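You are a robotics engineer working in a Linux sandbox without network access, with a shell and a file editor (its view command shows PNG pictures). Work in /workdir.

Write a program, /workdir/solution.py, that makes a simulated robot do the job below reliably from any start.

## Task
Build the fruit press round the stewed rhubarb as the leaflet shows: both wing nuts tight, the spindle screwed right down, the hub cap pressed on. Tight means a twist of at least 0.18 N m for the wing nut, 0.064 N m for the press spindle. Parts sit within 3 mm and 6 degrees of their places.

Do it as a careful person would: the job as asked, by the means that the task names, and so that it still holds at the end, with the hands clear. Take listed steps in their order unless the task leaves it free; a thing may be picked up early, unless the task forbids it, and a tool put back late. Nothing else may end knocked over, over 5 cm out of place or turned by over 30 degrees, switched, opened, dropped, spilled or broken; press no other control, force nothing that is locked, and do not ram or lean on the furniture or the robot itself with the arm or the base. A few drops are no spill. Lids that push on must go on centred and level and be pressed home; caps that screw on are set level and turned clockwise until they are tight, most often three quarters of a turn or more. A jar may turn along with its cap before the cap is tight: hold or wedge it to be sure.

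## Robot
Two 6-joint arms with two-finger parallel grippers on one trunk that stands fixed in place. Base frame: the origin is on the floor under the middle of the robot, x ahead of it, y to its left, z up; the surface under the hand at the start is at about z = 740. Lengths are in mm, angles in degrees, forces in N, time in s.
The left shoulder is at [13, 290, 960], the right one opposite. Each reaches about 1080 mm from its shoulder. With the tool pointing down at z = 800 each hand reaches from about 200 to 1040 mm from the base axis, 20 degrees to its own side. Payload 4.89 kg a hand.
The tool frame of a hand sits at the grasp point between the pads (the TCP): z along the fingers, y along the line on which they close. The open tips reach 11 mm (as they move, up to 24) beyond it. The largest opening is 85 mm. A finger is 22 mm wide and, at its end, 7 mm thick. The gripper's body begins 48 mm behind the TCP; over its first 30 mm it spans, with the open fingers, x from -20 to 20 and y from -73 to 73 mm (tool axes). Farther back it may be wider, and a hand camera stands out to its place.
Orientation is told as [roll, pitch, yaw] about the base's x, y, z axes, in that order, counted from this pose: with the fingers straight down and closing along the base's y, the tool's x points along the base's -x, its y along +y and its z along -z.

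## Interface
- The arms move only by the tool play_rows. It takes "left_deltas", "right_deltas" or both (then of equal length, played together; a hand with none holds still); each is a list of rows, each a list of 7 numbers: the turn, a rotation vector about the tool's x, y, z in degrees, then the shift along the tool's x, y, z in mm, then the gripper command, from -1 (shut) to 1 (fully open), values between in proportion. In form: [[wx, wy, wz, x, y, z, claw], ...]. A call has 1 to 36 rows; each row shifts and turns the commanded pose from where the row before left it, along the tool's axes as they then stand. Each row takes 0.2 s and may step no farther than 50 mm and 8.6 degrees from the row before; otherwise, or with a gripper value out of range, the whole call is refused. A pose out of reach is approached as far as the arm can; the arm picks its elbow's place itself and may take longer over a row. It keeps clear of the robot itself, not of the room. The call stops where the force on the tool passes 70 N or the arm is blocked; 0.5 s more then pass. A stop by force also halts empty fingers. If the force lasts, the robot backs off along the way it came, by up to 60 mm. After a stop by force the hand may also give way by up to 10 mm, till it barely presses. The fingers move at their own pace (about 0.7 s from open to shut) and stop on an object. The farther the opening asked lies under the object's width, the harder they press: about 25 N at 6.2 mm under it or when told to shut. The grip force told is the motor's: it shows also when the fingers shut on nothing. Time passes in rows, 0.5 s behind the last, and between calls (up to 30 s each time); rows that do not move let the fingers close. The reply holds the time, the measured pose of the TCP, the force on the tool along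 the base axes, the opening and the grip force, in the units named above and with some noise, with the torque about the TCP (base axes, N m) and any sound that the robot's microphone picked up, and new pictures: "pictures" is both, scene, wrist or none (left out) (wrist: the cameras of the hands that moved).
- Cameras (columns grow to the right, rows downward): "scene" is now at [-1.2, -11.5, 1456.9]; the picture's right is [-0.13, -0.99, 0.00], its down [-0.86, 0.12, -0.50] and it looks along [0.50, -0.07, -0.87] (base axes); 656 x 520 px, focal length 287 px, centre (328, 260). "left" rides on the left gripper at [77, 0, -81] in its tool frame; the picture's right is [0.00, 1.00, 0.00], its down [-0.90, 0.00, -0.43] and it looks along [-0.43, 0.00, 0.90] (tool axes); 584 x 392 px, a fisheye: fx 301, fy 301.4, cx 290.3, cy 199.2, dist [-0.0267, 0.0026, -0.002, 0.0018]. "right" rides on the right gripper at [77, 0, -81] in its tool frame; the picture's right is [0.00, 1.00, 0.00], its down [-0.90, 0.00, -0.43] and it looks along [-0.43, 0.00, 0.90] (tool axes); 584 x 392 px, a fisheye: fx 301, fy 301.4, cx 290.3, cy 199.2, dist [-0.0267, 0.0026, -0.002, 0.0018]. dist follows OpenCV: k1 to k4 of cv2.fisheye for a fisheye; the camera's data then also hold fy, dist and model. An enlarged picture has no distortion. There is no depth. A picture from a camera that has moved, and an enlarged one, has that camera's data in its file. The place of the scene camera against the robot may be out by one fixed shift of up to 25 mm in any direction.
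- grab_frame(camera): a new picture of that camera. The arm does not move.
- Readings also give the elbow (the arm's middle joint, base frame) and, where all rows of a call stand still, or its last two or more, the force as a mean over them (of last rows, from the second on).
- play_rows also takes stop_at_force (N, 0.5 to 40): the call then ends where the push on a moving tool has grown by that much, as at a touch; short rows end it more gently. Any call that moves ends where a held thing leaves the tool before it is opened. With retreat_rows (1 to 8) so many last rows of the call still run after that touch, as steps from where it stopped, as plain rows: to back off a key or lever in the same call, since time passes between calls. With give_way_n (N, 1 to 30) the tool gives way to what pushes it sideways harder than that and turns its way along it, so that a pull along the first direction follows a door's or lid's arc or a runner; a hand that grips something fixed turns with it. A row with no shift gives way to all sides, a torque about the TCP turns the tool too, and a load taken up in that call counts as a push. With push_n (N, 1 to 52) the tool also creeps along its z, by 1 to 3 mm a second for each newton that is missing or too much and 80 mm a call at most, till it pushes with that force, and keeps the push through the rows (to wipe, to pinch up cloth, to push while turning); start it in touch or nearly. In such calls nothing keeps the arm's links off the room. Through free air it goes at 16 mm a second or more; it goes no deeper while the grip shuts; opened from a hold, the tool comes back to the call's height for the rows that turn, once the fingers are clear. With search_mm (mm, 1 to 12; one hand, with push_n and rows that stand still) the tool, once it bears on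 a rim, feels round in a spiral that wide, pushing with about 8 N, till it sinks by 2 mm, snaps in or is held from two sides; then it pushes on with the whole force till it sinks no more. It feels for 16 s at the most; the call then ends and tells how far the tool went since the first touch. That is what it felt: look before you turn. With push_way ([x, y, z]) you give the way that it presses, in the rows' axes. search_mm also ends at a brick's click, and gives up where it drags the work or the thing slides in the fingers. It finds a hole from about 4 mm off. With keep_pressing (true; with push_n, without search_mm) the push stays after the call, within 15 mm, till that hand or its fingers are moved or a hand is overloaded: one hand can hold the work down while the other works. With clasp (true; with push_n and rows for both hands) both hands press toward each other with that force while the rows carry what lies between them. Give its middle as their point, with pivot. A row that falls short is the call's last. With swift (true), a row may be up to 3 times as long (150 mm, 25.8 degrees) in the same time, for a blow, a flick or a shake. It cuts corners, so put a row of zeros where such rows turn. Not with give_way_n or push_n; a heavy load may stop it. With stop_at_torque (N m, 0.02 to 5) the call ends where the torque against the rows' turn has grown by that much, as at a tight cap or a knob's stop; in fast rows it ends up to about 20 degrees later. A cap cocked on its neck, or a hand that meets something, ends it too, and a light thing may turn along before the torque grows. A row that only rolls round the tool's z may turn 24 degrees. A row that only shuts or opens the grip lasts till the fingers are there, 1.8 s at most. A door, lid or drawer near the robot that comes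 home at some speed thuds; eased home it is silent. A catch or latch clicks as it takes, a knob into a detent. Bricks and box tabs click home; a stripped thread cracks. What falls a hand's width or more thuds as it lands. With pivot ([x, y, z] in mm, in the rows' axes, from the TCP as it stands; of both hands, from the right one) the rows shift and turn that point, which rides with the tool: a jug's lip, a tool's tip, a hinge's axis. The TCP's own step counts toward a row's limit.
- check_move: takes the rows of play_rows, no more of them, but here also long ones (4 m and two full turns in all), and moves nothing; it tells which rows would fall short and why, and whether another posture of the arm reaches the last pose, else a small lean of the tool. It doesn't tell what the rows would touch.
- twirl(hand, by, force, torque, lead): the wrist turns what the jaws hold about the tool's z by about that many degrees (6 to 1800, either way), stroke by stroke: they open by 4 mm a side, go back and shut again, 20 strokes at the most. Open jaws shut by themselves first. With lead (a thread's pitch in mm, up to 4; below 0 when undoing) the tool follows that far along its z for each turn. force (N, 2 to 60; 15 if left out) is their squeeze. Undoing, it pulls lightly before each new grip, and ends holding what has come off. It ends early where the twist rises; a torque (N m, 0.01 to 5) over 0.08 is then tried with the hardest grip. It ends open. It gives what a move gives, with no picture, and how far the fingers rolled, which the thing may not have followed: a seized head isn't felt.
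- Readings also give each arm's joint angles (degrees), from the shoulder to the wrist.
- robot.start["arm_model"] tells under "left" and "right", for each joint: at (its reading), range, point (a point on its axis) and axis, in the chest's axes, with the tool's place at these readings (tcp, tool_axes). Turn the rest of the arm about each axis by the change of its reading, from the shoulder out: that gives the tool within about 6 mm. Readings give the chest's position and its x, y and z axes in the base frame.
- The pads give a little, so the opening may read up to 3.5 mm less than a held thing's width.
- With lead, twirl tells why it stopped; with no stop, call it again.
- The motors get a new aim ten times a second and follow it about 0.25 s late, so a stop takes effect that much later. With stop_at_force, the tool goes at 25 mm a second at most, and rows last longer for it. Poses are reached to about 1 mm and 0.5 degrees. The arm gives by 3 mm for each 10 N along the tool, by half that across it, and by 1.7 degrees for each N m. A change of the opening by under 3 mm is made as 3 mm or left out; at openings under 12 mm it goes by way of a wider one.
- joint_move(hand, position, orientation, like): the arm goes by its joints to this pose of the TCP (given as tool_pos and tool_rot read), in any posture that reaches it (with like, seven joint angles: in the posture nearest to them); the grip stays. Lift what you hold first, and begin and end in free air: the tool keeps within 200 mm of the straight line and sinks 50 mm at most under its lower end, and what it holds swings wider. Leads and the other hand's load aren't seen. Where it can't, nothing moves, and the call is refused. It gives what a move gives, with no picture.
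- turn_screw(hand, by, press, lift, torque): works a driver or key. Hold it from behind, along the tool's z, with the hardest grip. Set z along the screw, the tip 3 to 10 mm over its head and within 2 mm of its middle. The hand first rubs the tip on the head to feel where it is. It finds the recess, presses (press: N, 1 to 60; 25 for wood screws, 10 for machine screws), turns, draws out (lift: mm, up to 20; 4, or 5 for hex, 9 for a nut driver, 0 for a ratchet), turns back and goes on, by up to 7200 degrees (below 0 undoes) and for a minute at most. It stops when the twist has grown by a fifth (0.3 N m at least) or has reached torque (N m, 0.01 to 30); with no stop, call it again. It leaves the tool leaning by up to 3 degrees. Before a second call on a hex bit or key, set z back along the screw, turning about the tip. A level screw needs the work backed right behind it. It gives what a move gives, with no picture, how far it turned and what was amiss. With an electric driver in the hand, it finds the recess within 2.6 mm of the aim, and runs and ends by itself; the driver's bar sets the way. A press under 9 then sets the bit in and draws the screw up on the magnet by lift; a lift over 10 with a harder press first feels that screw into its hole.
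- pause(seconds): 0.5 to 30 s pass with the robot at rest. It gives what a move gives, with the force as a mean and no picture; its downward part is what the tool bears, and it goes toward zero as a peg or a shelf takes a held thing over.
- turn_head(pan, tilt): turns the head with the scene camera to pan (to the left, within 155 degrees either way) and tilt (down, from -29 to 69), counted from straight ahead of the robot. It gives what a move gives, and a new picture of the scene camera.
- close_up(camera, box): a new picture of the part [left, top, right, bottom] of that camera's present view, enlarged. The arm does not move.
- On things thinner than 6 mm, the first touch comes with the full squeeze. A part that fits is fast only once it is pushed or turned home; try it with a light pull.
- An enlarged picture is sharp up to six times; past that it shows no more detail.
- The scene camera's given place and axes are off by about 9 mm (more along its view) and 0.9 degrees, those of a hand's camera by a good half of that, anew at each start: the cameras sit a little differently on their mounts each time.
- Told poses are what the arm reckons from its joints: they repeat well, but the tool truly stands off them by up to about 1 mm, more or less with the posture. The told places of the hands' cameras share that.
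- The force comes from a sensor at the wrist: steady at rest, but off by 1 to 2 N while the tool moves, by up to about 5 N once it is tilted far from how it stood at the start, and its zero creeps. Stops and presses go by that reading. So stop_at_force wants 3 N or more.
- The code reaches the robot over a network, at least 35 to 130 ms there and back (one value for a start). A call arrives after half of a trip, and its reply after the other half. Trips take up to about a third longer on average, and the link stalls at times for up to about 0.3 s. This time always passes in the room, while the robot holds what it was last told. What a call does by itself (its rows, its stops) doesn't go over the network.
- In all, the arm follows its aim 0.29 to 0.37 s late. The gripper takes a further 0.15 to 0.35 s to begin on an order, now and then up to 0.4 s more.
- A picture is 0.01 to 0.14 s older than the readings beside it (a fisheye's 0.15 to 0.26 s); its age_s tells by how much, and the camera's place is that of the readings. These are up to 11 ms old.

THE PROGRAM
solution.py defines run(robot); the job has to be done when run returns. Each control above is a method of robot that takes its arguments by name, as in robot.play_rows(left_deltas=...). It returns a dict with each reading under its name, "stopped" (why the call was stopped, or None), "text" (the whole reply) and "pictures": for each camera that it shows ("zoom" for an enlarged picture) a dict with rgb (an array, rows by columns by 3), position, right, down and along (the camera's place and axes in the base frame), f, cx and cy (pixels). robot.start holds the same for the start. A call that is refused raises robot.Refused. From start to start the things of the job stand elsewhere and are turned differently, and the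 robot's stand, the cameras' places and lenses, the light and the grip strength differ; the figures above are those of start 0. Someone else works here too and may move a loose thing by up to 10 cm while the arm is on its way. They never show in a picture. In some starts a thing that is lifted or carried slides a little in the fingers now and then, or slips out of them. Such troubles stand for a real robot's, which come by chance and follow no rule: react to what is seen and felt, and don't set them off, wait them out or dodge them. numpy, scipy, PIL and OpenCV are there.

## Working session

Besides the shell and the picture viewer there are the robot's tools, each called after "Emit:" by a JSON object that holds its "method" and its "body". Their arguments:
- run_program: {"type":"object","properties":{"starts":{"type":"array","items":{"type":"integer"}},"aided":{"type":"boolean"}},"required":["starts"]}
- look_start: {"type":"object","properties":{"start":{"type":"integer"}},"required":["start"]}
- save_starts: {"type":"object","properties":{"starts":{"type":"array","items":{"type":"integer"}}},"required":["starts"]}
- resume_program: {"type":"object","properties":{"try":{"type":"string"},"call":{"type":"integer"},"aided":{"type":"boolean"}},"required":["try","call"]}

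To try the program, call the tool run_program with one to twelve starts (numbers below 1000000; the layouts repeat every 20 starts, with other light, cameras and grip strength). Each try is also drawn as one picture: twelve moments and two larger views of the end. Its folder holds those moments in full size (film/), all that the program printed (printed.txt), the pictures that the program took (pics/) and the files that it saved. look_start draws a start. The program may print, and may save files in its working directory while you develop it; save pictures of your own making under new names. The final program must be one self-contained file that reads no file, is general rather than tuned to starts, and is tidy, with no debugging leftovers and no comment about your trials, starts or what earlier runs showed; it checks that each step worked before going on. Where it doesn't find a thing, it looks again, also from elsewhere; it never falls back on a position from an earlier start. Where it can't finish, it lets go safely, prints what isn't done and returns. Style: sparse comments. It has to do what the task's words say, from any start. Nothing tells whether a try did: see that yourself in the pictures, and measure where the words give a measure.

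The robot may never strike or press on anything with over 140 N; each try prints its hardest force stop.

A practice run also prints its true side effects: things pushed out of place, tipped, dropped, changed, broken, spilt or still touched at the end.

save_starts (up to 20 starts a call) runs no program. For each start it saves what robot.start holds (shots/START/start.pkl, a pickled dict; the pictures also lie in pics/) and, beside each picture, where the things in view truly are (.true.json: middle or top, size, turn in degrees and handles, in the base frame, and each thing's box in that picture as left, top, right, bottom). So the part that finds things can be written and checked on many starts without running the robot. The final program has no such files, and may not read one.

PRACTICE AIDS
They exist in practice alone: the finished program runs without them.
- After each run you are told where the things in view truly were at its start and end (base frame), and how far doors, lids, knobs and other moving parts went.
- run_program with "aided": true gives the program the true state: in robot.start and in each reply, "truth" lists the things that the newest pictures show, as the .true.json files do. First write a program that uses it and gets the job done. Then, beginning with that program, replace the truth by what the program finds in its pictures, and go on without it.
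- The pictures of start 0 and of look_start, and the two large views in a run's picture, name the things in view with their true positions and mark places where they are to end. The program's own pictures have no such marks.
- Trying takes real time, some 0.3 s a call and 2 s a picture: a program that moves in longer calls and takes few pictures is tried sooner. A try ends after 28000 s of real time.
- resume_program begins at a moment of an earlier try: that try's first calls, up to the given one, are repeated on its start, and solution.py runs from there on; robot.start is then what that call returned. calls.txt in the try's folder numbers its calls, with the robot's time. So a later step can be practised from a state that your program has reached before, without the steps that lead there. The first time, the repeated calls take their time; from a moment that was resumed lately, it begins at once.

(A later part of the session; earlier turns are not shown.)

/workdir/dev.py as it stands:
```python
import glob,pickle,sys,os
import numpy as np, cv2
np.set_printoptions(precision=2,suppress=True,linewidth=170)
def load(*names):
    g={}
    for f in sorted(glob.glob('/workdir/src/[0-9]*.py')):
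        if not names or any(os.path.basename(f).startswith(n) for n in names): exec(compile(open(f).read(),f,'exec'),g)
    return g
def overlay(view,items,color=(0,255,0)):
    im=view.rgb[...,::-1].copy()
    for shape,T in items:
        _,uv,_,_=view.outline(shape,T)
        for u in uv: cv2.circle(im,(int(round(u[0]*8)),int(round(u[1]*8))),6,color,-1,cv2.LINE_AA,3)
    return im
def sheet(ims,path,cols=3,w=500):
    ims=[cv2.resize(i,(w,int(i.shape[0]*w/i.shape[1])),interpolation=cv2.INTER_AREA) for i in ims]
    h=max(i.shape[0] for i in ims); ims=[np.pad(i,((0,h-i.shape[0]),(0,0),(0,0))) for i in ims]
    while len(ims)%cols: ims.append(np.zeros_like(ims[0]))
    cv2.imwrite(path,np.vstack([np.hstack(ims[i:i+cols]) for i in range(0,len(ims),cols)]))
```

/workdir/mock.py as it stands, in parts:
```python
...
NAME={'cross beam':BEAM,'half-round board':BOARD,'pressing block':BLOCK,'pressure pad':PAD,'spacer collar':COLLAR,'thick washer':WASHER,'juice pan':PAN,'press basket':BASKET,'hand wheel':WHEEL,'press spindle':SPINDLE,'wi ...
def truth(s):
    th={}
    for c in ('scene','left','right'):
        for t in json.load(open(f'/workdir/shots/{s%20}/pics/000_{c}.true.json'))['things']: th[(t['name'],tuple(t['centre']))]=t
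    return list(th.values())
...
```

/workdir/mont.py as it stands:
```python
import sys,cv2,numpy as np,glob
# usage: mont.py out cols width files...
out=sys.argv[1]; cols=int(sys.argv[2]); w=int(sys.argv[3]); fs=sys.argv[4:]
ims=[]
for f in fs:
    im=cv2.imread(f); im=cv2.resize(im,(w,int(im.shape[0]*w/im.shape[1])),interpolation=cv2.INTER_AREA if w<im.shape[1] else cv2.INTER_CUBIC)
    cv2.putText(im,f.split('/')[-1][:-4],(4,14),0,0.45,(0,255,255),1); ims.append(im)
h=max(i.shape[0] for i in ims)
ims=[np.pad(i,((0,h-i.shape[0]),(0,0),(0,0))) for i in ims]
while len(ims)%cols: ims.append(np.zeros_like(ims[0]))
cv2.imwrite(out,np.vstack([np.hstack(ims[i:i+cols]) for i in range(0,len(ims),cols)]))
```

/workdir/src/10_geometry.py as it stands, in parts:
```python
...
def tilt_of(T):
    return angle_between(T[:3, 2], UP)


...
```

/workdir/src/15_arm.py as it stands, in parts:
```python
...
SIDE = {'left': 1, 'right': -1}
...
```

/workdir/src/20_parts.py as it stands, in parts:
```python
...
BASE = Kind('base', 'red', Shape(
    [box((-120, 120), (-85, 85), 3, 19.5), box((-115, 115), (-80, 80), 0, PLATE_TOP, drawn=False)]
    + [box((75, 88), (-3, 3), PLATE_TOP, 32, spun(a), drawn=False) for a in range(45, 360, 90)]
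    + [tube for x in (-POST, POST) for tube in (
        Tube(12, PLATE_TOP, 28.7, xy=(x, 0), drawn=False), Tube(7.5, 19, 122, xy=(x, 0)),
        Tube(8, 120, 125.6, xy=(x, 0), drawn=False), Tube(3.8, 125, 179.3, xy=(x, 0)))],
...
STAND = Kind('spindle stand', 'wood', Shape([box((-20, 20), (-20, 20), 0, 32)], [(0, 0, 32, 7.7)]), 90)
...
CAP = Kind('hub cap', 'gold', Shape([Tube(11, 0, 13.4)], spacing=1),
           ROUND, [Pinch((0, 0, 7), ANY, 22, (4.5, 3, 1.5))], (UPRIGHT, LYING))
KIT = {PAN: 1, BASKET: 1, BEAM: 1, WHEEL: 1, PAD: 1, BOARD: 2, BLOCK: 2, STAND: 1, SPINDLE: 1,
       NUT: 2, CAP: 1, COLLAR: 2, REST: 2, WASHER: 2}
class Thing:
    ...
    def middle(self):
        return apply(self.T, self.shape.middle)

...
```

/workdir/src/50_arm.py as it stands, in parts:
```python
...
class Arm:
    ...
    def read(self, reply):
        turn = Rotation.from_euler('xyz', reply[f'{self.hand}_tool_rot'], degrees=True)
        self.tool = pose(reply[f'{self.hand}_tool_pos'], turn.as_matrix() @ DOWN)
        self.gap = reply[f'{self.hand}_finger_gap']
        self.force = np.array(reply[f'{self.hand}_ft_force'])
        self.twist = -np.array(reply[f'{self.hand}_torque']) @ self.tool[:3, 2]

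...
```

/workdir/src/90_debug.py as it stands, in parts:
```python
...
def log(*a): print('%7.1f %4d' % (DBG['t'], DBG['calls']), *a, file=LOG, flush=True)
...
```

Emit:
{"method": "run_program", "body": {"starts": [40,41,42,43,44,45,46,47,48,49]}}

```text
start 40: the program ran to its end; ended at 83 s after 57 calls; force stops 0; side effects: none; picture: runs/015_start40/film.png
truly, at the start (base frame, mm): juice pan middle [315.0, 165.0, 761.0], turned -90.0 degrees; press basket middle [491.0, 153.0, 786.0], turned -136.0 degrees; half-round board middle [305.0, 299.0, 764.0], turned 0.0 degrees; pressing block middle [375.0, -501.0, 755.0], turned -51.0 degrees; spacer collar middle [242.0, -468.0, 761.0], turned -32.0 degrees; thick washer middle [395.0, -230.0, 758.0], turned -90.0 degrees; half-round board middle [503.0, 315.0, 764.0], turned -82.0 degrees; pressing block middle [226.0, -369.0, 759.0], turned 177.0 degrees; spacer collar middle [295.0, -430.0, 761.0], turned 123.0 degrees; thick washer middle [395.0, -290.0, 758.0], turned -90.0 degrees; pressure pad middle [254.0, -248.0, 756.0], turned 121.0 degrees; cross beam middle [500.0, -60.0, 759.0], turned -90.0 degrees; hand wheel middle [485.0, -340.0, 759.0], turned -90.0 degrees; wing nut middle [361.0, -373.0, 757.0], turned -136.0 degrees; wing nut middle [400.0, -425.0, 760.0], turned -90.0 degrees; press spindle middle [452.0, -212.0, 763.0], turned 49.0 degrees
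truly, at the end (base frame, mm): juice pan middle [315.0, 165.0, 761.0], turned -90.0 degrees; press basket middle [491.0, 153.0, 786.0], turned -136.0 degrees; half-round board middle [305.0, 299.0, 764.0], turned 0.0 degrees; pressing block middle [375.0, -501.0, 755.0], turned -51.0 degrees; spacer collar middle [242.0, -468.0, 761.0], turned -32.0 degrees; thick washer middle [395.0, -230.0, 758.0], turned -90.0 degrees; half-round board middle [503.0, 315.0, 764.0], turned -82.0 degrees; pressing block middle [226.0, -369.0, 759.0], turned 177.0 degrees; spacer collar middle [295.0, -430.0, 761.0], turned 123.0 degrees; thick washer middle [395.0, -290.0, 758.0], turned -90.0 degrees; pressure pad middle [254.0, -248.0, 756.0], turned 121.0 degrees; cross beam middle [500.0, -60.0, 759.0], turned -90.0 degrees; hand wheel middle [485.0, -340.0, 759.0], turned -90.0 degrees; wing nut middle [361.0, -373.0, 757.0], turned -136.0 degrees; wing nut middle [400.0, -425.0, 760.0], turned -90.0 degrees; press spindle middle [452.0, -212.0, 763.0], turned 49.0 degrees

start 41: the program ran to its end; ended at 89 s after 57 calls; force stops 0; side effects: none; picture: runs/015_start41/film.png
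truly, at the start (base frame, mm): juice pan middle [415.0, 165.0, 761.0], turned -90.0 degrees; press basket middle [580.0, 165.0, 786.0], turned -90.0 degrees; half-round board middle [388.0, 302.0, 764.0], turned 137.0 degrees; pressing block middle [409.0, -294.0, 759.0], turned -103.0 degrees; spacer collar middle [541.0, -423.0, 761.0], turned 47.0 degrees; thick washer middle [495.0, -230.0, 758.0], turned -90.0 degrees; half-round board middle [603.0, 314.0, 764.0], turned -177.0 degrees; pressing block middle [369.0, -453.0, 759.0], turned 172.0 degrees; spacer collar middle [455.0, -425.0, 761.0], turned -94.0 degrees; thick washer middle [495.0, -290.0, 758.0], turned -90.0 degrees; pressure pad middle [411.0, -366.0, 756.0], turned -88.0 degrees; cross beam middle [600.0, -60.0, 759.0], turned -90.0 degrees; hand wheel middle [585.0, -340.0, 759.0], turned -90.0 degrees; wing nut middle [507.0, -366.0, 757.0], turned -44.0 degrees; wing nut middle [452.0, -485.0, 748.0], turned 21.0 degrees; press spindle middle [557.0, -263.0, 764.0], turned 94.0 degrees
truly, at the end (base frame, mm): juice pan middle [415.0, 165.0, 761.0], turned -90.0 degrees; press basket middle [580.0, 165.0, 786.0], turned -90.0 degrees; half-round board middle [388.0, 302.0, 764.0], turned 137.0 degrees; pressing block middle [409.0, -294.0, 759.0], turned -103.0 degrees; spacer collar middle [541.0, -423.0, 761.0], turned 47.0 degrees; thick washer middle [495.0, -230.0, 758.0], turned -90.0 degrees; half-round board middle [603.0, 314.0, 764.0], turned -177.0 degrees; pressing block middle [369.0, -453.0, 759.0], turned 172.0 degrees; spacer collar middle [455.0, -425.0, 761.0], turned -94.0 degrees; thick washer middle [495.0, -290.0, 758.0], turned -90.0 degrees; pressure pad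 middle [411.0, -366.0, 756.0], turned -88.0 degrees; cross beam middle [600.0, -60.0, 759.0], turned -90.0 degrees; hand wheel middle [585.0, -340.0, 759.0], turned -90.0 degrees; wing nut middle [507.0, -366.0, 757.0], turned -44.0 degrees; wing nut middle [452.0, -485.0, 748.0], turned 21.0 degrees; press spindle middle [557.0, -263.0, 764.0], turned 94.0 degrees

start 42: the program ran to its end; ended at 85 s after 57 calls; force stops 0; side effects: none; picture: runs/015_start42/film.png
truly, at the start (base frame, mm): juice pan middle [300.0, 209.0, 761.0], turned -173.0 degrees; press basket middle [480.0, 215.0, 786.0], turned -90.0 degrees; half-round board middle [305.0, 348.0, 764.0], turned 0.0 degrees; pressing block middle [227.0, 9.0, 759.0], turned 3.0 degrees; spacer collar middle [224.0, -323.0, 761.0], turned -37.0 degrees; thick washer middle [395.0, -180.0, 758.0], turned -90.0 degrees; half-round board middle [529.0, 346.0, 764.0], turned -93.0 degrees; pressing block middle [326.0, -281.0, 759.0], turned 178.0 degrees; spacer collar middle [240.0, -373.0, 761.0], turned -123.0 degrees; thick washer middle [395.0, -240.0, 758.0], turned -90.0 degrees; pressure pad middle [367.0, -451.0, 747.0], turned 0.0 degrees; cross beam middle [500.0, -10.0, 759.0], turned -90.0 degrees; hand wheel middle [485.0, -290.0, 759.0], turned -90.0 degrees; wing nut middle [279.0, -248.0, 757.0], turned -12.0 degrees; wing nut middle [292.0, -431.0, 748.0], turned 78.0 degrees; press spindle middle [490.0, -190.0, 797.0], turned -90.0 degrees
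truly, at the end (base frame, mm): juice pan middle [300.0, 209.0, 761.0], turned -173.0 degrees; press basket middle [480.0, 215.0, 786.0], turned -90.0 degrees; half-round board middle [305.0, 348.0, 764.0], turned 0.0 degrees; pressing block middle [227.0, 9.0, 759.0], turned 3.0 degrees; spacer collar middle [224.0, -323.0, 761.0], turned -37.0 degrees; thick washer middle [395.0, -180.0, 758.0], turned -90.0 degrees; half-round board middle [529.0, 346.0, 764.0], turned -93.0 degrees; pressing block middle [326.0, -281.0, 759.0], turned 178.0 degrees; spacer collar middle [240.0, -373.0, 761.0], turned -123.0 degrees; thick washer middle [395.0, -240.0, 758.0], turned -90.0 degrees; pressure pad middle [367.0, -451.0, 747.0], turned 0.0 degrees; cross beam middle [500.0, -10.0, 759.0], turned -90.0 degrees; hand wheel middle [485.0, -290.0, 759.0], turned -90.0 degrees; wing nut middle [279.0, -248.0, 757.0], turned -12.0 degrees; wing nut middle [292.0, -431.0, 748.0], turned 78.0 degrees; press spindle middle [490.0, -190.0, 797.0], turned -90.0 degrees

start 43: the program ran to its end; ended at 88 s after 58 calls; force stops 0; side effects: none; picture: runs/015_start43/film.png
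truly, at the start (base frame, mm): juice pan middle [615.0, 165.0, 761.0], turned -90.0 degrees; press basket middle [780.0, 165.0, 786.0], turned -90.0 degrees; half-round board middle [605.0, 299.0, 764.0], turned 0.0 degrees; pressing block middle [528.0, -226.0, 759.0], turned 101.0 degrees; spacer collar middle [555.0, -493.0, 752.0], turned 82.0 degrees; thick washer middle [695.0, -230.0, 758.0], turned -90.0 degrees; half-round board middle [711.0, 316.0, 764.0], turned -108.0 degrees; pressing block middle [538.0, -328.0, 759.0], turned -67.0 degrees; spacer collar middle [614.0, -363.0, 761.0], turned -160.0 degrees; thick washer middle [695.0, -290.0, 758.0], turned -90.0 degrees; pressure pad middle [797.0, -502.0, 747.0], turned -65.0 degrees; cross beam middle [800.0, -60.0, 759.0], turned -90.0 degrees; hand wheel middle [811.0, -338.0, 759.0], turned -7.0 degrees; wing nut middle [625.0, -284.0, 757.0], turned -127.0 degrees; wing nut middle [621.0, -433.0, 757.0], turned -80.0 degrees; press spindle middle [750.0, -236.0, 764.0], turned 57.0 degrees
truly, at the end (base frame, mm): juice pan middle [615.0, 165.0, 761.0], turned -90.0 degrees; press basket middle [780.0, 165.0, 786.0], turned -90.0 degrees; half-round board middle [605.0, 299.0, 764.0], turned 0.0 degrees; pressing block middle [528.0, -226.0, 759.0], turned 101.0 degrees; spacer collar middle [555.0, -493.0, 752.0], turned 82.0 degrees; thick washer middle [695.0, -230.0, 758.0], turned -90.0 degrees; half-round board middle [711.0, 316.0, 764.0], turned -108.0 degrees; pressing block middle [538.0, -328.0, 759.0], turned -67.0 degrees; spacer collar middle [614.0, -363.0, 761.0], turned -160.0 degrees; thick washer middle [695.0, -290.0, 758.0], turned -90.0 degrees; pressure pad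 middle [797.0, -502.0, 747.0], turned -65.0 degrees; cross beam middle [800.0, -60.0, 759.0], turned -90.0 degrees; hand wheel middle [811.0, -338.0, 759.0], turned -7.0 degrees; wing nut middle [625.0, -284.0, 757.0], turned -127.0 degrees; wing nut middle [621.0, -433.0, 757.0], turned -80.0 degrees; press spindle middle [750.0, -236.0, 764.0], turned 57.0 degrees

start 44: the program ran to its end; ended at 88 s after 57 calls; force stops 0; side effects: none; picture: runs/015_start44/film.png
truly, at the start (base frame, mm): juice pan middle [365.0, 165.0, 761.0], turned -90.0 degrees; press basket middle [530.0, 165.0, 786.0], turned -90.0 degrees; half-round board middle [335.0, 302.0, 764.0], turned -83.0 degrees; pressing block middle [439.0, -492.0, 750.0], turned 96.0 degrees; spacer collar middle [293.0, -493.0, 750.0], turned 3.0 degrees; thick washer middle [445.0, -230.0, 758.0], turned -90.0 degrees; half-round board middle [521.0, 323.0, 764.0], turned -2.0 degrees; pressing block middle [352.0, -243.0, 759.0], turned -48.0 degrees; spacer collar middle [353.0, -420.0, 761.0], turned 118.0 degrees; thick washer middle [445.0, -290.0, 758.0], turned -90.0 degrees; pressure pad middle [335.0, -357.0, 756.0], turned -90.0 degrees; cross beam middle [550.0, -60.0, 759.0], turned -90.0 degrees; hand wheel middle [535.0, -340.0, 759.0], turned -90.0 degrees; wing nut middle [474.0, -415.0, 757.0], turned 162.0 degrees; wing nut middle [516.0, -491.0, 748.0], turned -163.0 degrees; press spindle middle [534.0, -205.0, 764.0], turned -156.0 degrees
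truly, at the end (base frame, mm): juice pan middle [365.0, 165.0, 761.0], turned -90.0 degrees; press basket middle [530.0, 165.0, 786.0], turned -90.0 degrees; half-round board middle [335.0, 302.0, 764.0], turned -83.0 degrees; pressing block middle [439.0, -492.0, 750.0], turned 96.0 degrees; spacer collar middle [293.0, -493.0, 750.0], turned 3.0 degrees; thick washer middle [445.0, -230.0, 758.0], turned -90.0 degrees; half-round board middle [521.0, 323.0, 764.0], turned -2.0 degrees; pressing block middle [352.0, -243.0, 759.0], turned -48.0 degrees; spacer collar middle [353.0, -420.0, 761.0], turned 118.0 degrees; thick washer middle [445.0, -290.0, 758.0], turned -90.0 degrees; pressure pad middle [335.0, -357.0, 756.0], turned -90.0 degrees; cross beam middle [550.0, -60.0, 759.0], turned -90.0 degrees; hand wheel middle [535.0, -340.0, 759.0], turned -90.0 degrees; wing nut middle [474.0, -415.0, 757.0], turned 162.0 degrees; wing nut middle [516.0, -491.0, 748.0], turned -163.0 degrees; press spindle middle [534.0, -205.0, 764.0], turned -156.0 degrees

start 45: the program ran to its end; ended at 85 s after 57 calls; force stops 0; side effects: none; picture: runs/015_start45/film.png
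truly, at the start (base frame, mm): juice pan middle [426.0, 161.0, 761.0], turned 100.0 degrees; press basket middle [580.0, 165.0, 786.0], turned -90.0 degrees; half-round board middle [492.0, 312.0, 764.0], turned 94.0 degrees; pressing block middle [347.0, -233.0, 759.0], turned 135.0 degrees; spacer collar middle [404.0, -497.0, 750.0], turned 170.0 degrees; thick washer middle [495.0, -230.0, 758.0], turned -90.0 degrees; half-round board middle [592.0, 318.0, 764.0], turned -72.0 degrees; pressing block middle [358.0, -441.0, 759.0], turned 4.0 degrees; spacer collar middle [575.0, -450.0, 761.0], turned 157.0 degrees; thick washer middle [495.0, -290.0, 758.0], turned -90.0 degrees; pressure pad middle [378.0, -329.0, 756.0], turned 94.0 degrees; cross beam middle [616.0, -44.0, 759.0], turned 106.0 degrees; hand wheel middle [585.0, -340.0, 759.0], turned -90.0 degrees; wing nut middle [456.0, -346.0, 757.0], turned 146.0 degrees; wing nut middle [478.0, -443.0, 757.0], turned -155.0 degrees; press spindle middle [553.0, -224.0, 764.0], turned 68.0 degrees
truly, at the end (base frame, mm): juice pan middle [426.0, 161.0, 761.0], turned 100.0 degrees; press basket middle [580.0, 165.0, 786.0], turned -90.0 degrees; half-round board middle [492.0, 312.0, 764.0], turned 94.0 degrees; pressing block middle [347.0, -233.0, 759.0], turned 135.0 degrees; spacer collar middle [404.0, -497.0, 750.0], turned 170.0 degrees; thick washer middle [495.0, -230.0, 758.0], turned -90.0 degrees; half-round board middle [592.0, 318.0, 764.0], turned -72.0 degrees; pressing block middle [358.0, -441.0, 759.0], turned 4.0 degrees; spacer collar middle [575.0, -450.0, 761.0], turned 157.0 degrees; thick washer middle [495.0, -290.0, 758.0], turned -90.0 degrees; pressure pad middle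 [378.0, -329.0, 756.0], turned 94.0 degrees; cross beam middle [616.0, -44.0, 759.0], turned 106.0 degrees; hand wheel middle [585.0, -340.0, 759.0], turned -90.0 degrees; wing nut middle [456.0, -346.0, 757.0], turned 146.0 degrees; wing nut middle [478.0, -443.0, 757.0], turned -155.0 degrees; press spindle middle [553.0, -224.0, 764.0], turned 68.0 degrees

start 46: the program ran to its end; ended at 85 s after 57 calls; force stops 0; side effects: none; picture: runs/015_start46/film.png
truly, at the start (base frame, mm): juice pan middle [438.0, 267.0, 761.0], turned -168.0 degrees; press basket middle [630.0, 265.0, 786.0], turned -90.0 degrees; half-round board middle [455.0, 398.0, 764.0], turned 0.0 degrees; pressing block middle [396.0, -152.0, 759.0], turned -91.0 degrees; spacer collar middle [380.0, -316.0, 761.0], turned -29.0 degrees; thick washer middle [545.0, -130.0, 758.0], turned -90.0 degrees; half-round board middle [585.0, 398.0, 764.0], turned 0.0 degrees; pressing block middle [457.0, -225.0, 759.0], turned -144.0 degrees; spacer collar middle [637.0, -404.0, 752.0], turned 168.0 degrees; thick washer middle [545.0, -190.0, 758.0], turned -90.0 degrees; pressure pad middle [413.0, -401.0, 747.0], turned 126.0 degrees; cross beam middle [650.0, 40.0, 759.0], turned -90.0 degrees; hand wheel middle [635.0, -240.0, 759.0], turned -90.0 degrees; wing nut middle [543.0, -277.0, 757.0], turned 2.0 degrees; wing nut middle [533.0, -397.0, 748.0], turned -114.0 degrees; press spindle middle [677.0, -150.0, 764.0], turned -32.0 degrees
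truly, at the end (base frame, mm): juice pan middle [438.0, 267.0, 761.0], turned -168.0 degrees; press basket middle [630.0, 265.0, 786.0], turned -90.0 degrees; half-round board middle [455.0, 398.0, 764.0], turned 0.0 degrees; pressing block middle [396.0, -152.0, 759.0], turned -91.0 degrees; spacer collar middle [380.0, -316.0, 761.0], turned -29.0 degrees; thick washer middle [545.0, -130.0, 758.0], turned -90.0 degrees; half-round board middle [585.0, 398.0, 764.0], turned 0.0 degrees; pressing block middle [457.0, -225.0, 759.0], turned -144.0 degrees; spacer collar middle [637.0, -404.0, 752.0], turned 168.0 degrees; thick washer middle [545.0, -190.0, 758.0], turned -90.0 degrees; pressure pad middle [413.0, -401.0, 747.0], turned 126.0 degrees; cross beam middle [650.0, 40.0, 759.0], turned -90.0 degrees; hand wheel middle [635.0, -240.0, 759.0], turned -90.0 degrees; wing nut middle [543.0, -277.0, 757.0], turned 2.0 degrees; wing nut middle [533.0, -397.0, 748.0], turned -114.0 degrees; press spindle middle [677.0, -150.0, 764.0], turned -32.0 degrees

start 47: the program ran to its end; ended at 86 s after 57 calls; force stops 0; side effects: none; picture: runs/015_start47/film.png
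truly, at the start (base frame, mm): juice pan middle [303.0, 216.0, 761.0], turned -172.0 degrees; press basket middle [480.0, 215.0, 786.0], turned -90.0 degrees; half-round board middle [382.0, 362.0, 764.0], turned -142.0 degrees; pressing block middle [319.0, -232.0, 759.0], turned 109.0 degrees; spacer collar middle [201.0, -138.0, 750.0], turned -90.0 degrees; thick washer middle [395.0, -180.0, 758.0], turned -90.0 degrees; half-round board middle [493.0, 335.0, 764.0], turned 118.0 degrees; pressing block middle [271.0, -419.0, 759.0], turned -90.0 degrees; spacer collar middle [357.0, -347.0, 761.0], turned 92.0 degrees; thick washer middle [395.0, -240.0, 758.0], turned -90.0 degrees; pressure pad middle [226.0, -256.0, 756.0], turned -155.0 degrees; cross beam middle [504.0, 17.0, 759.0], turned -111.0 degrees; hand wheel middle [514.0, -311.0, 759.0], turned -161.0 degrees; wing nut middle [409.0, -323.0, 757.0], turned -42.0 degrees; wing nut middle [341.0, -444.0, 748.0], turned -90.0 degrees; press spindle middle [482.0, -233.0, 764.0], turned -16.0 degrees
truly, at the end (base frame, mm): juice pan middle [303.0, 216.0, 761.0], turned -172.0 degrees; press basket middle [480.0, 215.0, 786.0], turned -90.0 degrees; half-round board middle [382.0, 362.0, 764.0], turned -142.0 degrees; pressing block middle [319.0, -232.0, 759.0], turned 109.0 degrees; spacer collar middle [201.0, -138.0, 750.0], turned -90.0 degrees; thick washer middle [395.0, -180.0, 758.0], turned -90.0 degrees; half-round board middle [493.0, 335.0, 764.0], turned 118.0 degrees; pressing block middle [271.0, -419.0, 759.0], turned -90.0 degrees; spacer collar middle [357.0, -347.0, 761.0], turned 92.0 degrees; thick washer middle [395.0, -240.0, 758.0], turned -90.0 degrees; pressure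 pad middle [226.0, -256.0, 756.0], turned -155.0 degrees; cross beam middle [504.0, 17.0, 759.0], turned -111.0 degrees; hand wheel middle [514.0, -311.0, 759.0], turned -161.0 degrees; wing nut middle [409.0, -323.0, 757.0], turned -42.0 degrees; wing nut middle [341.0, -444.0, 748.0], turned -90.0 degrees; press spindle middle [482.0, -233.0, 764.0], turned -16.0 degrees

start 48: the program ran to its end; ended at 87 s after 57 calls; force stops 0; side effects: none; picture: runs/015_start48/film.png
truly, at the start (base frame, mm): juice pan middle [415.0, 215.0, 761.0], turned -90.0 degrees; press basket middle [563.0, 184.0, 786.0], turned -85.0 degrees; half-round board middle [408.0, 363.0, 764.0], turned -146.0 degrees; pressing block middle [458.0, -432.0, 757.0], turned 174.0 degrees; spacer collar middle [353.0, -178.0, 761.0], turned -48.0 degrees; thick washer middle [495.0, -180.0, 758.0], turned -90.0 degrees; half-round board middle [621.0, 337.0, 764.0], turned -22.0 degrees; pressing block middle [399.0, -311.0, 759.0], turned 82.0 degrees; spacer collar middle [320.0, -447.0, 750.0], turned -3.0 degrees; thick washer middle [495.0, -240.0, 758.0], turned -90.0 degrees; pressure pad middle [395.0, -413.0, 756.0], turned -18.0 degrees; cross beam middle [600.0, -10.0, 759.0], turned -90.0 degrees; hand wheel middle [585.0, -290.0, 759.0], turned -90.0 degrees; wing nut middle [486.0, -290.0, 757.0], turned 8.0 degrees; wing nut middle [550.0, -443.0, 748.0], turned -109.0 degrees; press spindle middle [590.0, -190.0, 797.0], turned -90.0 degrees
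truly, at the end (base frame, mm): juice pan middle [415.0, 215.0, 761.0], turned -90.0 degrees; press basket middle [563.0, 184.0, 786.0], turned -85.0 degrees; half-round board middle [408.0, 363.0, 764.0], turned -146.0 degrees; pressing block middle [458.0, -432.0, 757.0], turned 174.0 degrees; spacer collar middle [353.0, -178.0, 761.0], turned -48.0 degrees; thick washer middle [495.0, -180.0, 758.0], turned -90.0 degrees; half-round board middle [621.0, 337.0, 764.0], turned -22.0 degrees; pressing block middle [399.0, -311.0, 759.0], turned 82.0 degrees; spacer collar middle [320.0, -447.0, 750.0], turned -3.0 degrees; thick washer middle [495.0, -240.0, 758.0], turned -90.0 degrees; pressure pad middle [395.0, -413.0, 756.0], turned -18.0 degrees; cross beam middle [600.0, -10.0, 759.0], turned -90.0 degrees; hand wheel middle [585.0, -290.0, 759.0], turned -90.0 degrees; wing nut middle [486.0, -290.0, 757.0], turned 8.0 degrees; wing nut middle [550.0, -443.0, 748.0], turned -109.0 degrees; press spindle middle [590.0, -190.0, 797.0], turned -90.0 degrees

start 49: the program ran to its end; ended at 91 s after 58 calls; force stops 0; side effects: none; picture: runs/015_start49/film.png
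truly, at the start (base frame, mm): juice pan middle [315.0, 115.0, 761.0], turned -90.0 degrees; press basket middle [480.0, 115.0, 786.0], turned -90.0 degrees; half-round board middle [305.0, 249.0, 764.0], turned 0.0 degrees; pressing block middle [244.0, -276.0, 759.0], turned -59.0 degrees; spacer collar middle [227.0, -483.0, 761.0], turned 172.0 degrees; thick washer middle [395.0, -280.0, 758.0], turned -90.0 degrees; half-round board middle [538.0, 222.0, 764.0], turned -171.0 degrees; pressing block middle [307.0, -390.0, 759.0], turned 12.0 degrees; spacer collar middle [417.0, -461.0, 761.0], turned 167.0 degrees; thick washer middle [395.0, -340.0, 758.0], turned -90.0 degrees; pressure pad middle [338.0, -550.0, 747.0], turned -71.0 degrees; cross beam middle [500.0, -110.0, 759.0], turned -90.0 degrees; hand wheel middle [485.0, -390.0, 759.0], turned -90.0 degrees; wing nut middle [370.0, -405.0, 760.0], turned -90.0 degrees; wing nut middle [461.0, -547.0, 748.0], turned 85.0 degrees; press spindle middle [490.0, -290.0, 797.0], turned -90.0 degrees
truly, at the end (base frame, mm): juice pan middle [315.0, 115.0, 761.0], turned -90.0 degrees; press basket middle [480.0, 115.0, 786.0], turned -90.0 degrees; half-round board middle [305.0, 249.0, 764.0], turned 0.0 degrees; pressing block middle [244.0, -276.0, 759.0], turned -59.0 degrees; spacer collar middle [227.0, -483.0, 761.0], turned 172.0 degrees; thick washer middle [395.0, -280.0, 758.0], turned -90.0 degrees; half-round board middle [538.0, 222.0, 764.0], turned -171.0 degrees; pressing block middle [307.0, -390.0, 759.0], turned 12.0 degrees; spacer collar middle [417.0, -461.0, 761.0], turned 167.0 degrees; thick washer middle [395.0, -340.0, 758.0], turned -90.0 degrees; pressure pad middle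 [338.0, -550.0, 747.0], turned -71.0 degrees; cross beam middle [500.0, -110.0, 759.0], turned -90.0 degrees; hand wheel middle [485.0, -390.0, 759.0], turned -90.0 degrees; wing nut middle [370.0, -405.0, 760.0], turned -90.0 degrees; wing nut middle [461.0, -547.0, 748.0], turned 85.0 degrees; press spindle middle [490.0, -290.0, 797.0], turned -90.0 degrees
```

```bash
cd /workdir; cat > t_state.py <<'E'
from mock import *
for d in sorted(glob.glob('runs/%s_start*'%sys.argv[1])):
    s=int(d.split('start')[1]); L=open(d+'/log.txt').read()
    if not os.path.exists(d+'/state00.pkl'): print(s,'NO STATE',L[-300:]); continue
    S=pickle.load(open(d+'/state00.pkl','rb')); tr=truth(s); w=[t for t in tr if 'washer' in t['name']]
    B=np.array([w[0]['centre'][0]-55,max(t['centre'][1] for t in w)+170,749.]); kinds={k.name:k for k in [*KIT,BASE]}
    th=[Thing(kinds[n],T) for n,T,f in S['things']]; bad=[]
    for k,n in KIT.items():
        got=[t for t in th if t.kind is k]
        if len(got)<n: bad.append('%s missing'%k.name)
        for t in got:
            c=[np.linalg.norm(t.middle-x['centre']) for x in tr if NAME[x['name']] is k]
            if c and min(c)>6: bad.append('%s off %.0f at %s'%(k.name,min(c),t.middle.round()))
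    st=[t for t in th if t.kind is STAND]; cap=[t for t in th if t.kind is CAP]
    print(s,[(S['arms'][h][1][:3,3]-B).round(1).tolist() for h in SIDE],'stand',(st[0].T[:3,3]-B).round() if st else None,'cap',(cap[0].T[:3,3]-B).round() if cap else None,'%.0f'%tilt_of(cap[0].T) if cap else '',bad,L.count('TROUBLE'),L.count('check:'),L.split('\n')[-2][-20:])
E
python3 t_state.py 015; head -40 runs/015_start43/log.txt | cut -c1-250
```

```text
40 [[-0.6, 0.5, -0.0], [0.8, 0.9, 0.4]] stand [ 151. -180.   -1.] cap [ 134. -399.   -1.] 2 ['spindle off 318 at [ 183. -382.  756.]', 'wing nut off 754 at [621. 335. 748.]', 'washer rest missing'] 0 0 ne 0 wall 273 cpu 45
41 [[-0.9, -0.5, 0.9], [0.9, 2.2, 1.7]] stand [ 152. -178.    0.] cap [ 119. -431.   -8.] 2 ['wing nut off 657 at [729. 252. 750.]', 'washer rest missing'] 0 0 ne 0 wall 245 cpu 45
42 [[0.4, -4.0, 0.7], [0.3, 0.6, -0.1]] stand [ 151. -179.   -1.] cap [  48. -344.   -0.] 4 ['washer rest missing'] 0 0 ne 0 wall 263 cpu 46
43 [[-1.4, 2.0, 0.2], [0.7, -0.0, 0.8]] stand [ 152. -180.    1.] cap [ 146. -370.    1.] 3 ['spindle off 18 at [ 740. -251.  764.]', 'wing nut off 632 at [909. 281. 747.]', 'washer rest missing', 'washer off 236 at [ 930. -300.  742.]'] 0 0 ne 0 wall 228 cpu 43
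44 [[-1.3, -1.4, 0.0], [0.5, 1.4, 0.5]] stand [ 151. -179.   -0.] cap [ 146. -369.    1.] 2 ['spacer collar off 17 at [ 303. -491.  763.]', 'washer off 224 at [ 669. -226.  742.]', 'washer off 333 at [666.  19. 750.]'] 0 0 ne 0 wall 257 cpu 46
45 [[0.4, -4.1, 1.2], [0.4, 1.4, 0.2]] stand [ 151. -179.   -0.] cap [  69. -442.  -10.] 3 [] 0 0 ne 0 wall 251 cpu 46
46 [[0.4, 0.4, 0.7], [1.3, 1.8, 0.4]] stand [ 153. -178.    0.] cap [ 131. -352.    1.] 3 ['wing nut off 752 at [773. 439. 749.]', 'washer rest missing'] 0 0 ne 0 wall 254 cpu 45
47 [[-0.3, 7.0, 0.3], [0.1, 2.1, -0.1]] stand [ 151. -177.   -0.] cap [  88. -441.  -11.] 1 ['juice pan off 7 at [303. 223. 761.]', 'basket off 7 at [479. 222. 786.]', 'half-round board off 7 at [382. 369. 765.]', 'half-round board off 7 at [493. 342. 763.]', 'spindle off 321 at [ 182. -345.  756.]', 'spacer collar off 11 at [ 212. -136.  753.]', 'washer rest missing'] 0 0 ne 0 wall 272 cpu 46
48 [[0.6, 0.3, 1.1], [0.7, 1.3, -0.2]] stand [ 148. -181.   -0.] cap [ 174. -366.   -2.] 2 ['wing nut off 716 at [723. 386. 747.]', 'spacer collar off 8 at [ 327. -447.  754.]', 'washer rest missing'] 0 0 ne 0 wall 247 cpu 45
49 [[0.4, 3.6, 0.4], [0.8, 1.8, 0.7]] stand [ 152. -178.   -0.] cap [ 146. -369.   -1.] 2 ['pressure pad off 200 at [ 138. -532.  747.]', 'wing nut off 736 at [623. 286. 748.]'] 0 0 ne 0 wall 263 cpu 44
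    5.8    2      . l 25 {} [379.9, 699.8, 1100.1] [0.1, 0.1, 44.9] F [-0.8, -1.5, -0.6] T [0.23, -0.11, -0.02] gap 85.2 0.0  
    9.7    4      . r 16 {} [379.6, -699.5, 1100.5] [0.3, -0.1, -45.0] F [0.4, 0.1, 0.2] T [0.0, 0.05, 0.0] gap 85.2 0.0  
   22.4    7      . l 36 {} [664.9, -79.9, 952.3] [0.0, 25.5, 0.2] F [0.7, -1.4, -1.9] T [0.17, 0.21, -0.09] gap 85.2 0.1  
   25.2   10      . l 9 {} [642.7, -61.4, 968.1] [0.1, 15.6, -0.2] F [0.2, -1.9, -0.9] T [0.27, 0.07, -0.09] gap 85.2 0.0  
   27.8   13      . l 9 {} [614.3, -61.0, 966.4] [-0.1, 5.6, -0.2] F [-0.3, -1.9, -1.0] T [0.28, -0.03, -0.03] gap 85.2 0.1  
   30.6   16      . l 10 {} [617.6, 39.7, 978.9] [0.1, -9.5, 0.1] F [-0.9, -1.0, -0.7] T [0.15, -0.16, 0.02] gap 85.2 0.1  
   33.8   19      . l 12 {} [618.9, -160.9, 979.1] [0.1, -9.5, 0.1] F [-0.8, -0.2, -0.2] T [0.04, -0.12, 0.0] gap 85.2 0.0  
   33.8   20 calibrated left [638.6 -58.  749.2] tilt 0.0 yaw -89.9 mount [ 4.4 -0.5 -6.7] [-0.6 -0.4  0.1] ['0.93', '0.95', '0.93', '0.96', '0.92']
   42.3   22      . l 36 {} [379.4, 699.0, 1100.6] [-0.1, 0.0, 44.8] F [-0.1, -1.2, -0.5] T [0.19, -0.01, -0.01] gap 85.2 0.0  
   43.5   23      . l 3 {} [379.5, 699.0, 1100.6] [-0.1, 0.0, 44.8] F [0.2, -1.1, -0.6] T [0.17, 0.03, -0.01] gap 85.2 0.0  
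   50.3   25      . r 30 {} [673.0, -58.3, 952.9] [-0.1, 25.6, 0.0] F [0.1, -0.4, 0.2] T [0.05, 0.01, 0.0] gap 85.2 0.0  
   53.1   28      . r 9 {} [653.5, -57.8, 973.5] [0.0, 15.5, 0.0] F [0.3, 0.0, -0.2] T [-0.01, 0.02, 0.03] gap 85.2 0.0  
   55.7   31      . r 9 {} [624.5, -57.7, 971.7] [0.1, 5.4, 0.0] F [0.4, 0.0, -0.1] T [0.0, 0.06, 0.0] gap 85.2 0.0  
   58.5   34      . r 10 {} [628.1, 37.6, 984.6] [-0.2, -9.5, 14.8] F [0.0, 0.3, -0.2] T [-0.02, -0.02, 0.01] gap 85.2 0.1  
   61.7   37      . r 12 {} [627.9, -157.6, 984.0] [0.1, -9.8, -0.1] F [-0.5, 0.6, 0.5] T [-0.09, -0.06, 0.0] gap 85.2 0.1  
   61.7   38 calibrated right [640.7 -60.  749.8] tilt 0.0 yaw -89.9 mount [ 5.7 -2.2 -1.5] [0.  0.7 0.3] ['0.94', '0.94', '0.90', '0.89', '0.84']
   61.7   38 SURVEY
   65.5   40      . r 13 {} [693.3, -133.3, 961.0] [-0.1, 25.2, -20.1] F [0.6, -0.6, 0.3] T [0.07, 0.04, 0.01] gap 85.2 0.1  
   68.3   43      . r 10 {} [810.4, -115.8, 961.2] [0.0, 10.6, -19.9] F [-0.2, -0.2, 0.0] T [0.03, -0.03, 0.03] gap 85.2 0.0  
   71.9   46      . r 14 {} [807.1, -405.6, 962.9] [0.1, 10.7, -20.0] F [0.1, 0.3, 0.0] T [-0.03, 0.03, 0.01] gap 85.2 0.0  
   74.7   49      . r 10 {} [690.0, -422.3, 962.3] [-0.1, 25.5, -20.0] F [0.2, -0.6, 0.4] T [0.08, -0.03, 0.0] gap 85.2 0.0  
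   79.5   52      . r 20 {} [380.0, -699.9, 1099.6] [0.2, 0.0, -44.9] F [-0.1, 0.5, 0.0] T [-0.08, -0.01, 0.02] gap 85.2 0.1  
   85.2   54      . l 25 {} [696.6, 220.1, 958.5] [0.0, 25.5, 20.0] F [0.8, -1.6, -1.7] T [0.17, 0.21, -0.13] gap 85.2 0.1  
   88.0   57      . l 10 {} [813.9, 199.4, 958.9] [0.1, 10.7, 20.0] F [-0.3, -1.3, -0.5] T [0.16, -0.02, -0.03] gap 85.2 0.1  
   88.0   58   found juice pan [613.4 166.6 758.7] tilt 2 yaw -30
   88.0   58   found basket [778.1 166.4 785.1] tilt 0 yaw 10
   88.0   58   found cross beam [801.  -59.7 759.3] tilt 4 yaw 90
   88.0   58   found hand wheel [ 811.9 -338.1  759.7] tilt 1 yaw 53
   88.0   58   found pressure pad [ 798.6 -502.1  745.4] tilt 3 yaw 0
   88.0   58   found half-round board [602.9 299.5 764.6] tilt 0 yaw -0
   88.0   58   found half-round board [709.  316.9 764.7] tilt 1 yaw -108
   88.0   58   found pressing block [ 539.5 -327.8  758.7] tilt 0 yaw 23
   88.0   58   found pressing block [ 528.7 -226.3  759. ] tilt 0 yaw 11
   88.0   58   found spindle stand [ 791.2 -239.9  765.7] tilt 3 yaw 1
   88.0   58   found spindle [ 740.  -251.   764.1] tilt 94 yaw 144
   88.0   58   found wing nut [ 625.8 -284.1  757.6] tilt 89 yaw -126
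   88.0   58   found wing nut [908.8 281.1 747.3] tilt 124 yaw -66
   88.0   58   found hub cap [ 786.  -429.7  756.8] tilt 3 yaw 0
   88.0   58   found spacer collar [ 614.7 -363.1  760.4] tilt 1 yaw 0
   88.0   58   found spacer collar [ 555.2 -493.5  751.7] tilt 3 yaw 0
```

```bash
cd /workdir; python3 mont.py pics/a.png 4 480 $(ls runs/015_start47/o*survey.jpg) runs/015_start40/o0046_survey.jpg runs/015_start40/o0049_survey.jpg 2>&1 | tail -1; ls runs/015_start40 | head -40
```

```text
calls.txt
film
film.png
log.txt
o0008_cal.jpg
o0011_cal.jpg
o0014_cal.jpg
o0017_cal.jpg
o0020_cal.jpg
o0025_cal.jpg
o0028_cal.jpg
o0031_cal.jpg
o0034_cal.jpg
o0037_cal.jpg
o0040_survey.jpg
o0043_survey.jpg
o0046_survey.jpg
o0049_survey.jpg
o0054_survey.jpg
o0057_survey.jpg
pics
printed.txt
solution.py
state00.pkl
v0008.pkl
v0011.pkl
v0014.pkl
v0017.pkl
v0020.pkl
v0025.pkl
v0028.pkl
v0031.pkl
v0034.pkl
v0037.pkl
v0040.pkl
v0043.pkl
v0046.pkl
v0049.pkl
v0054.pkl
v0057.pkl
```

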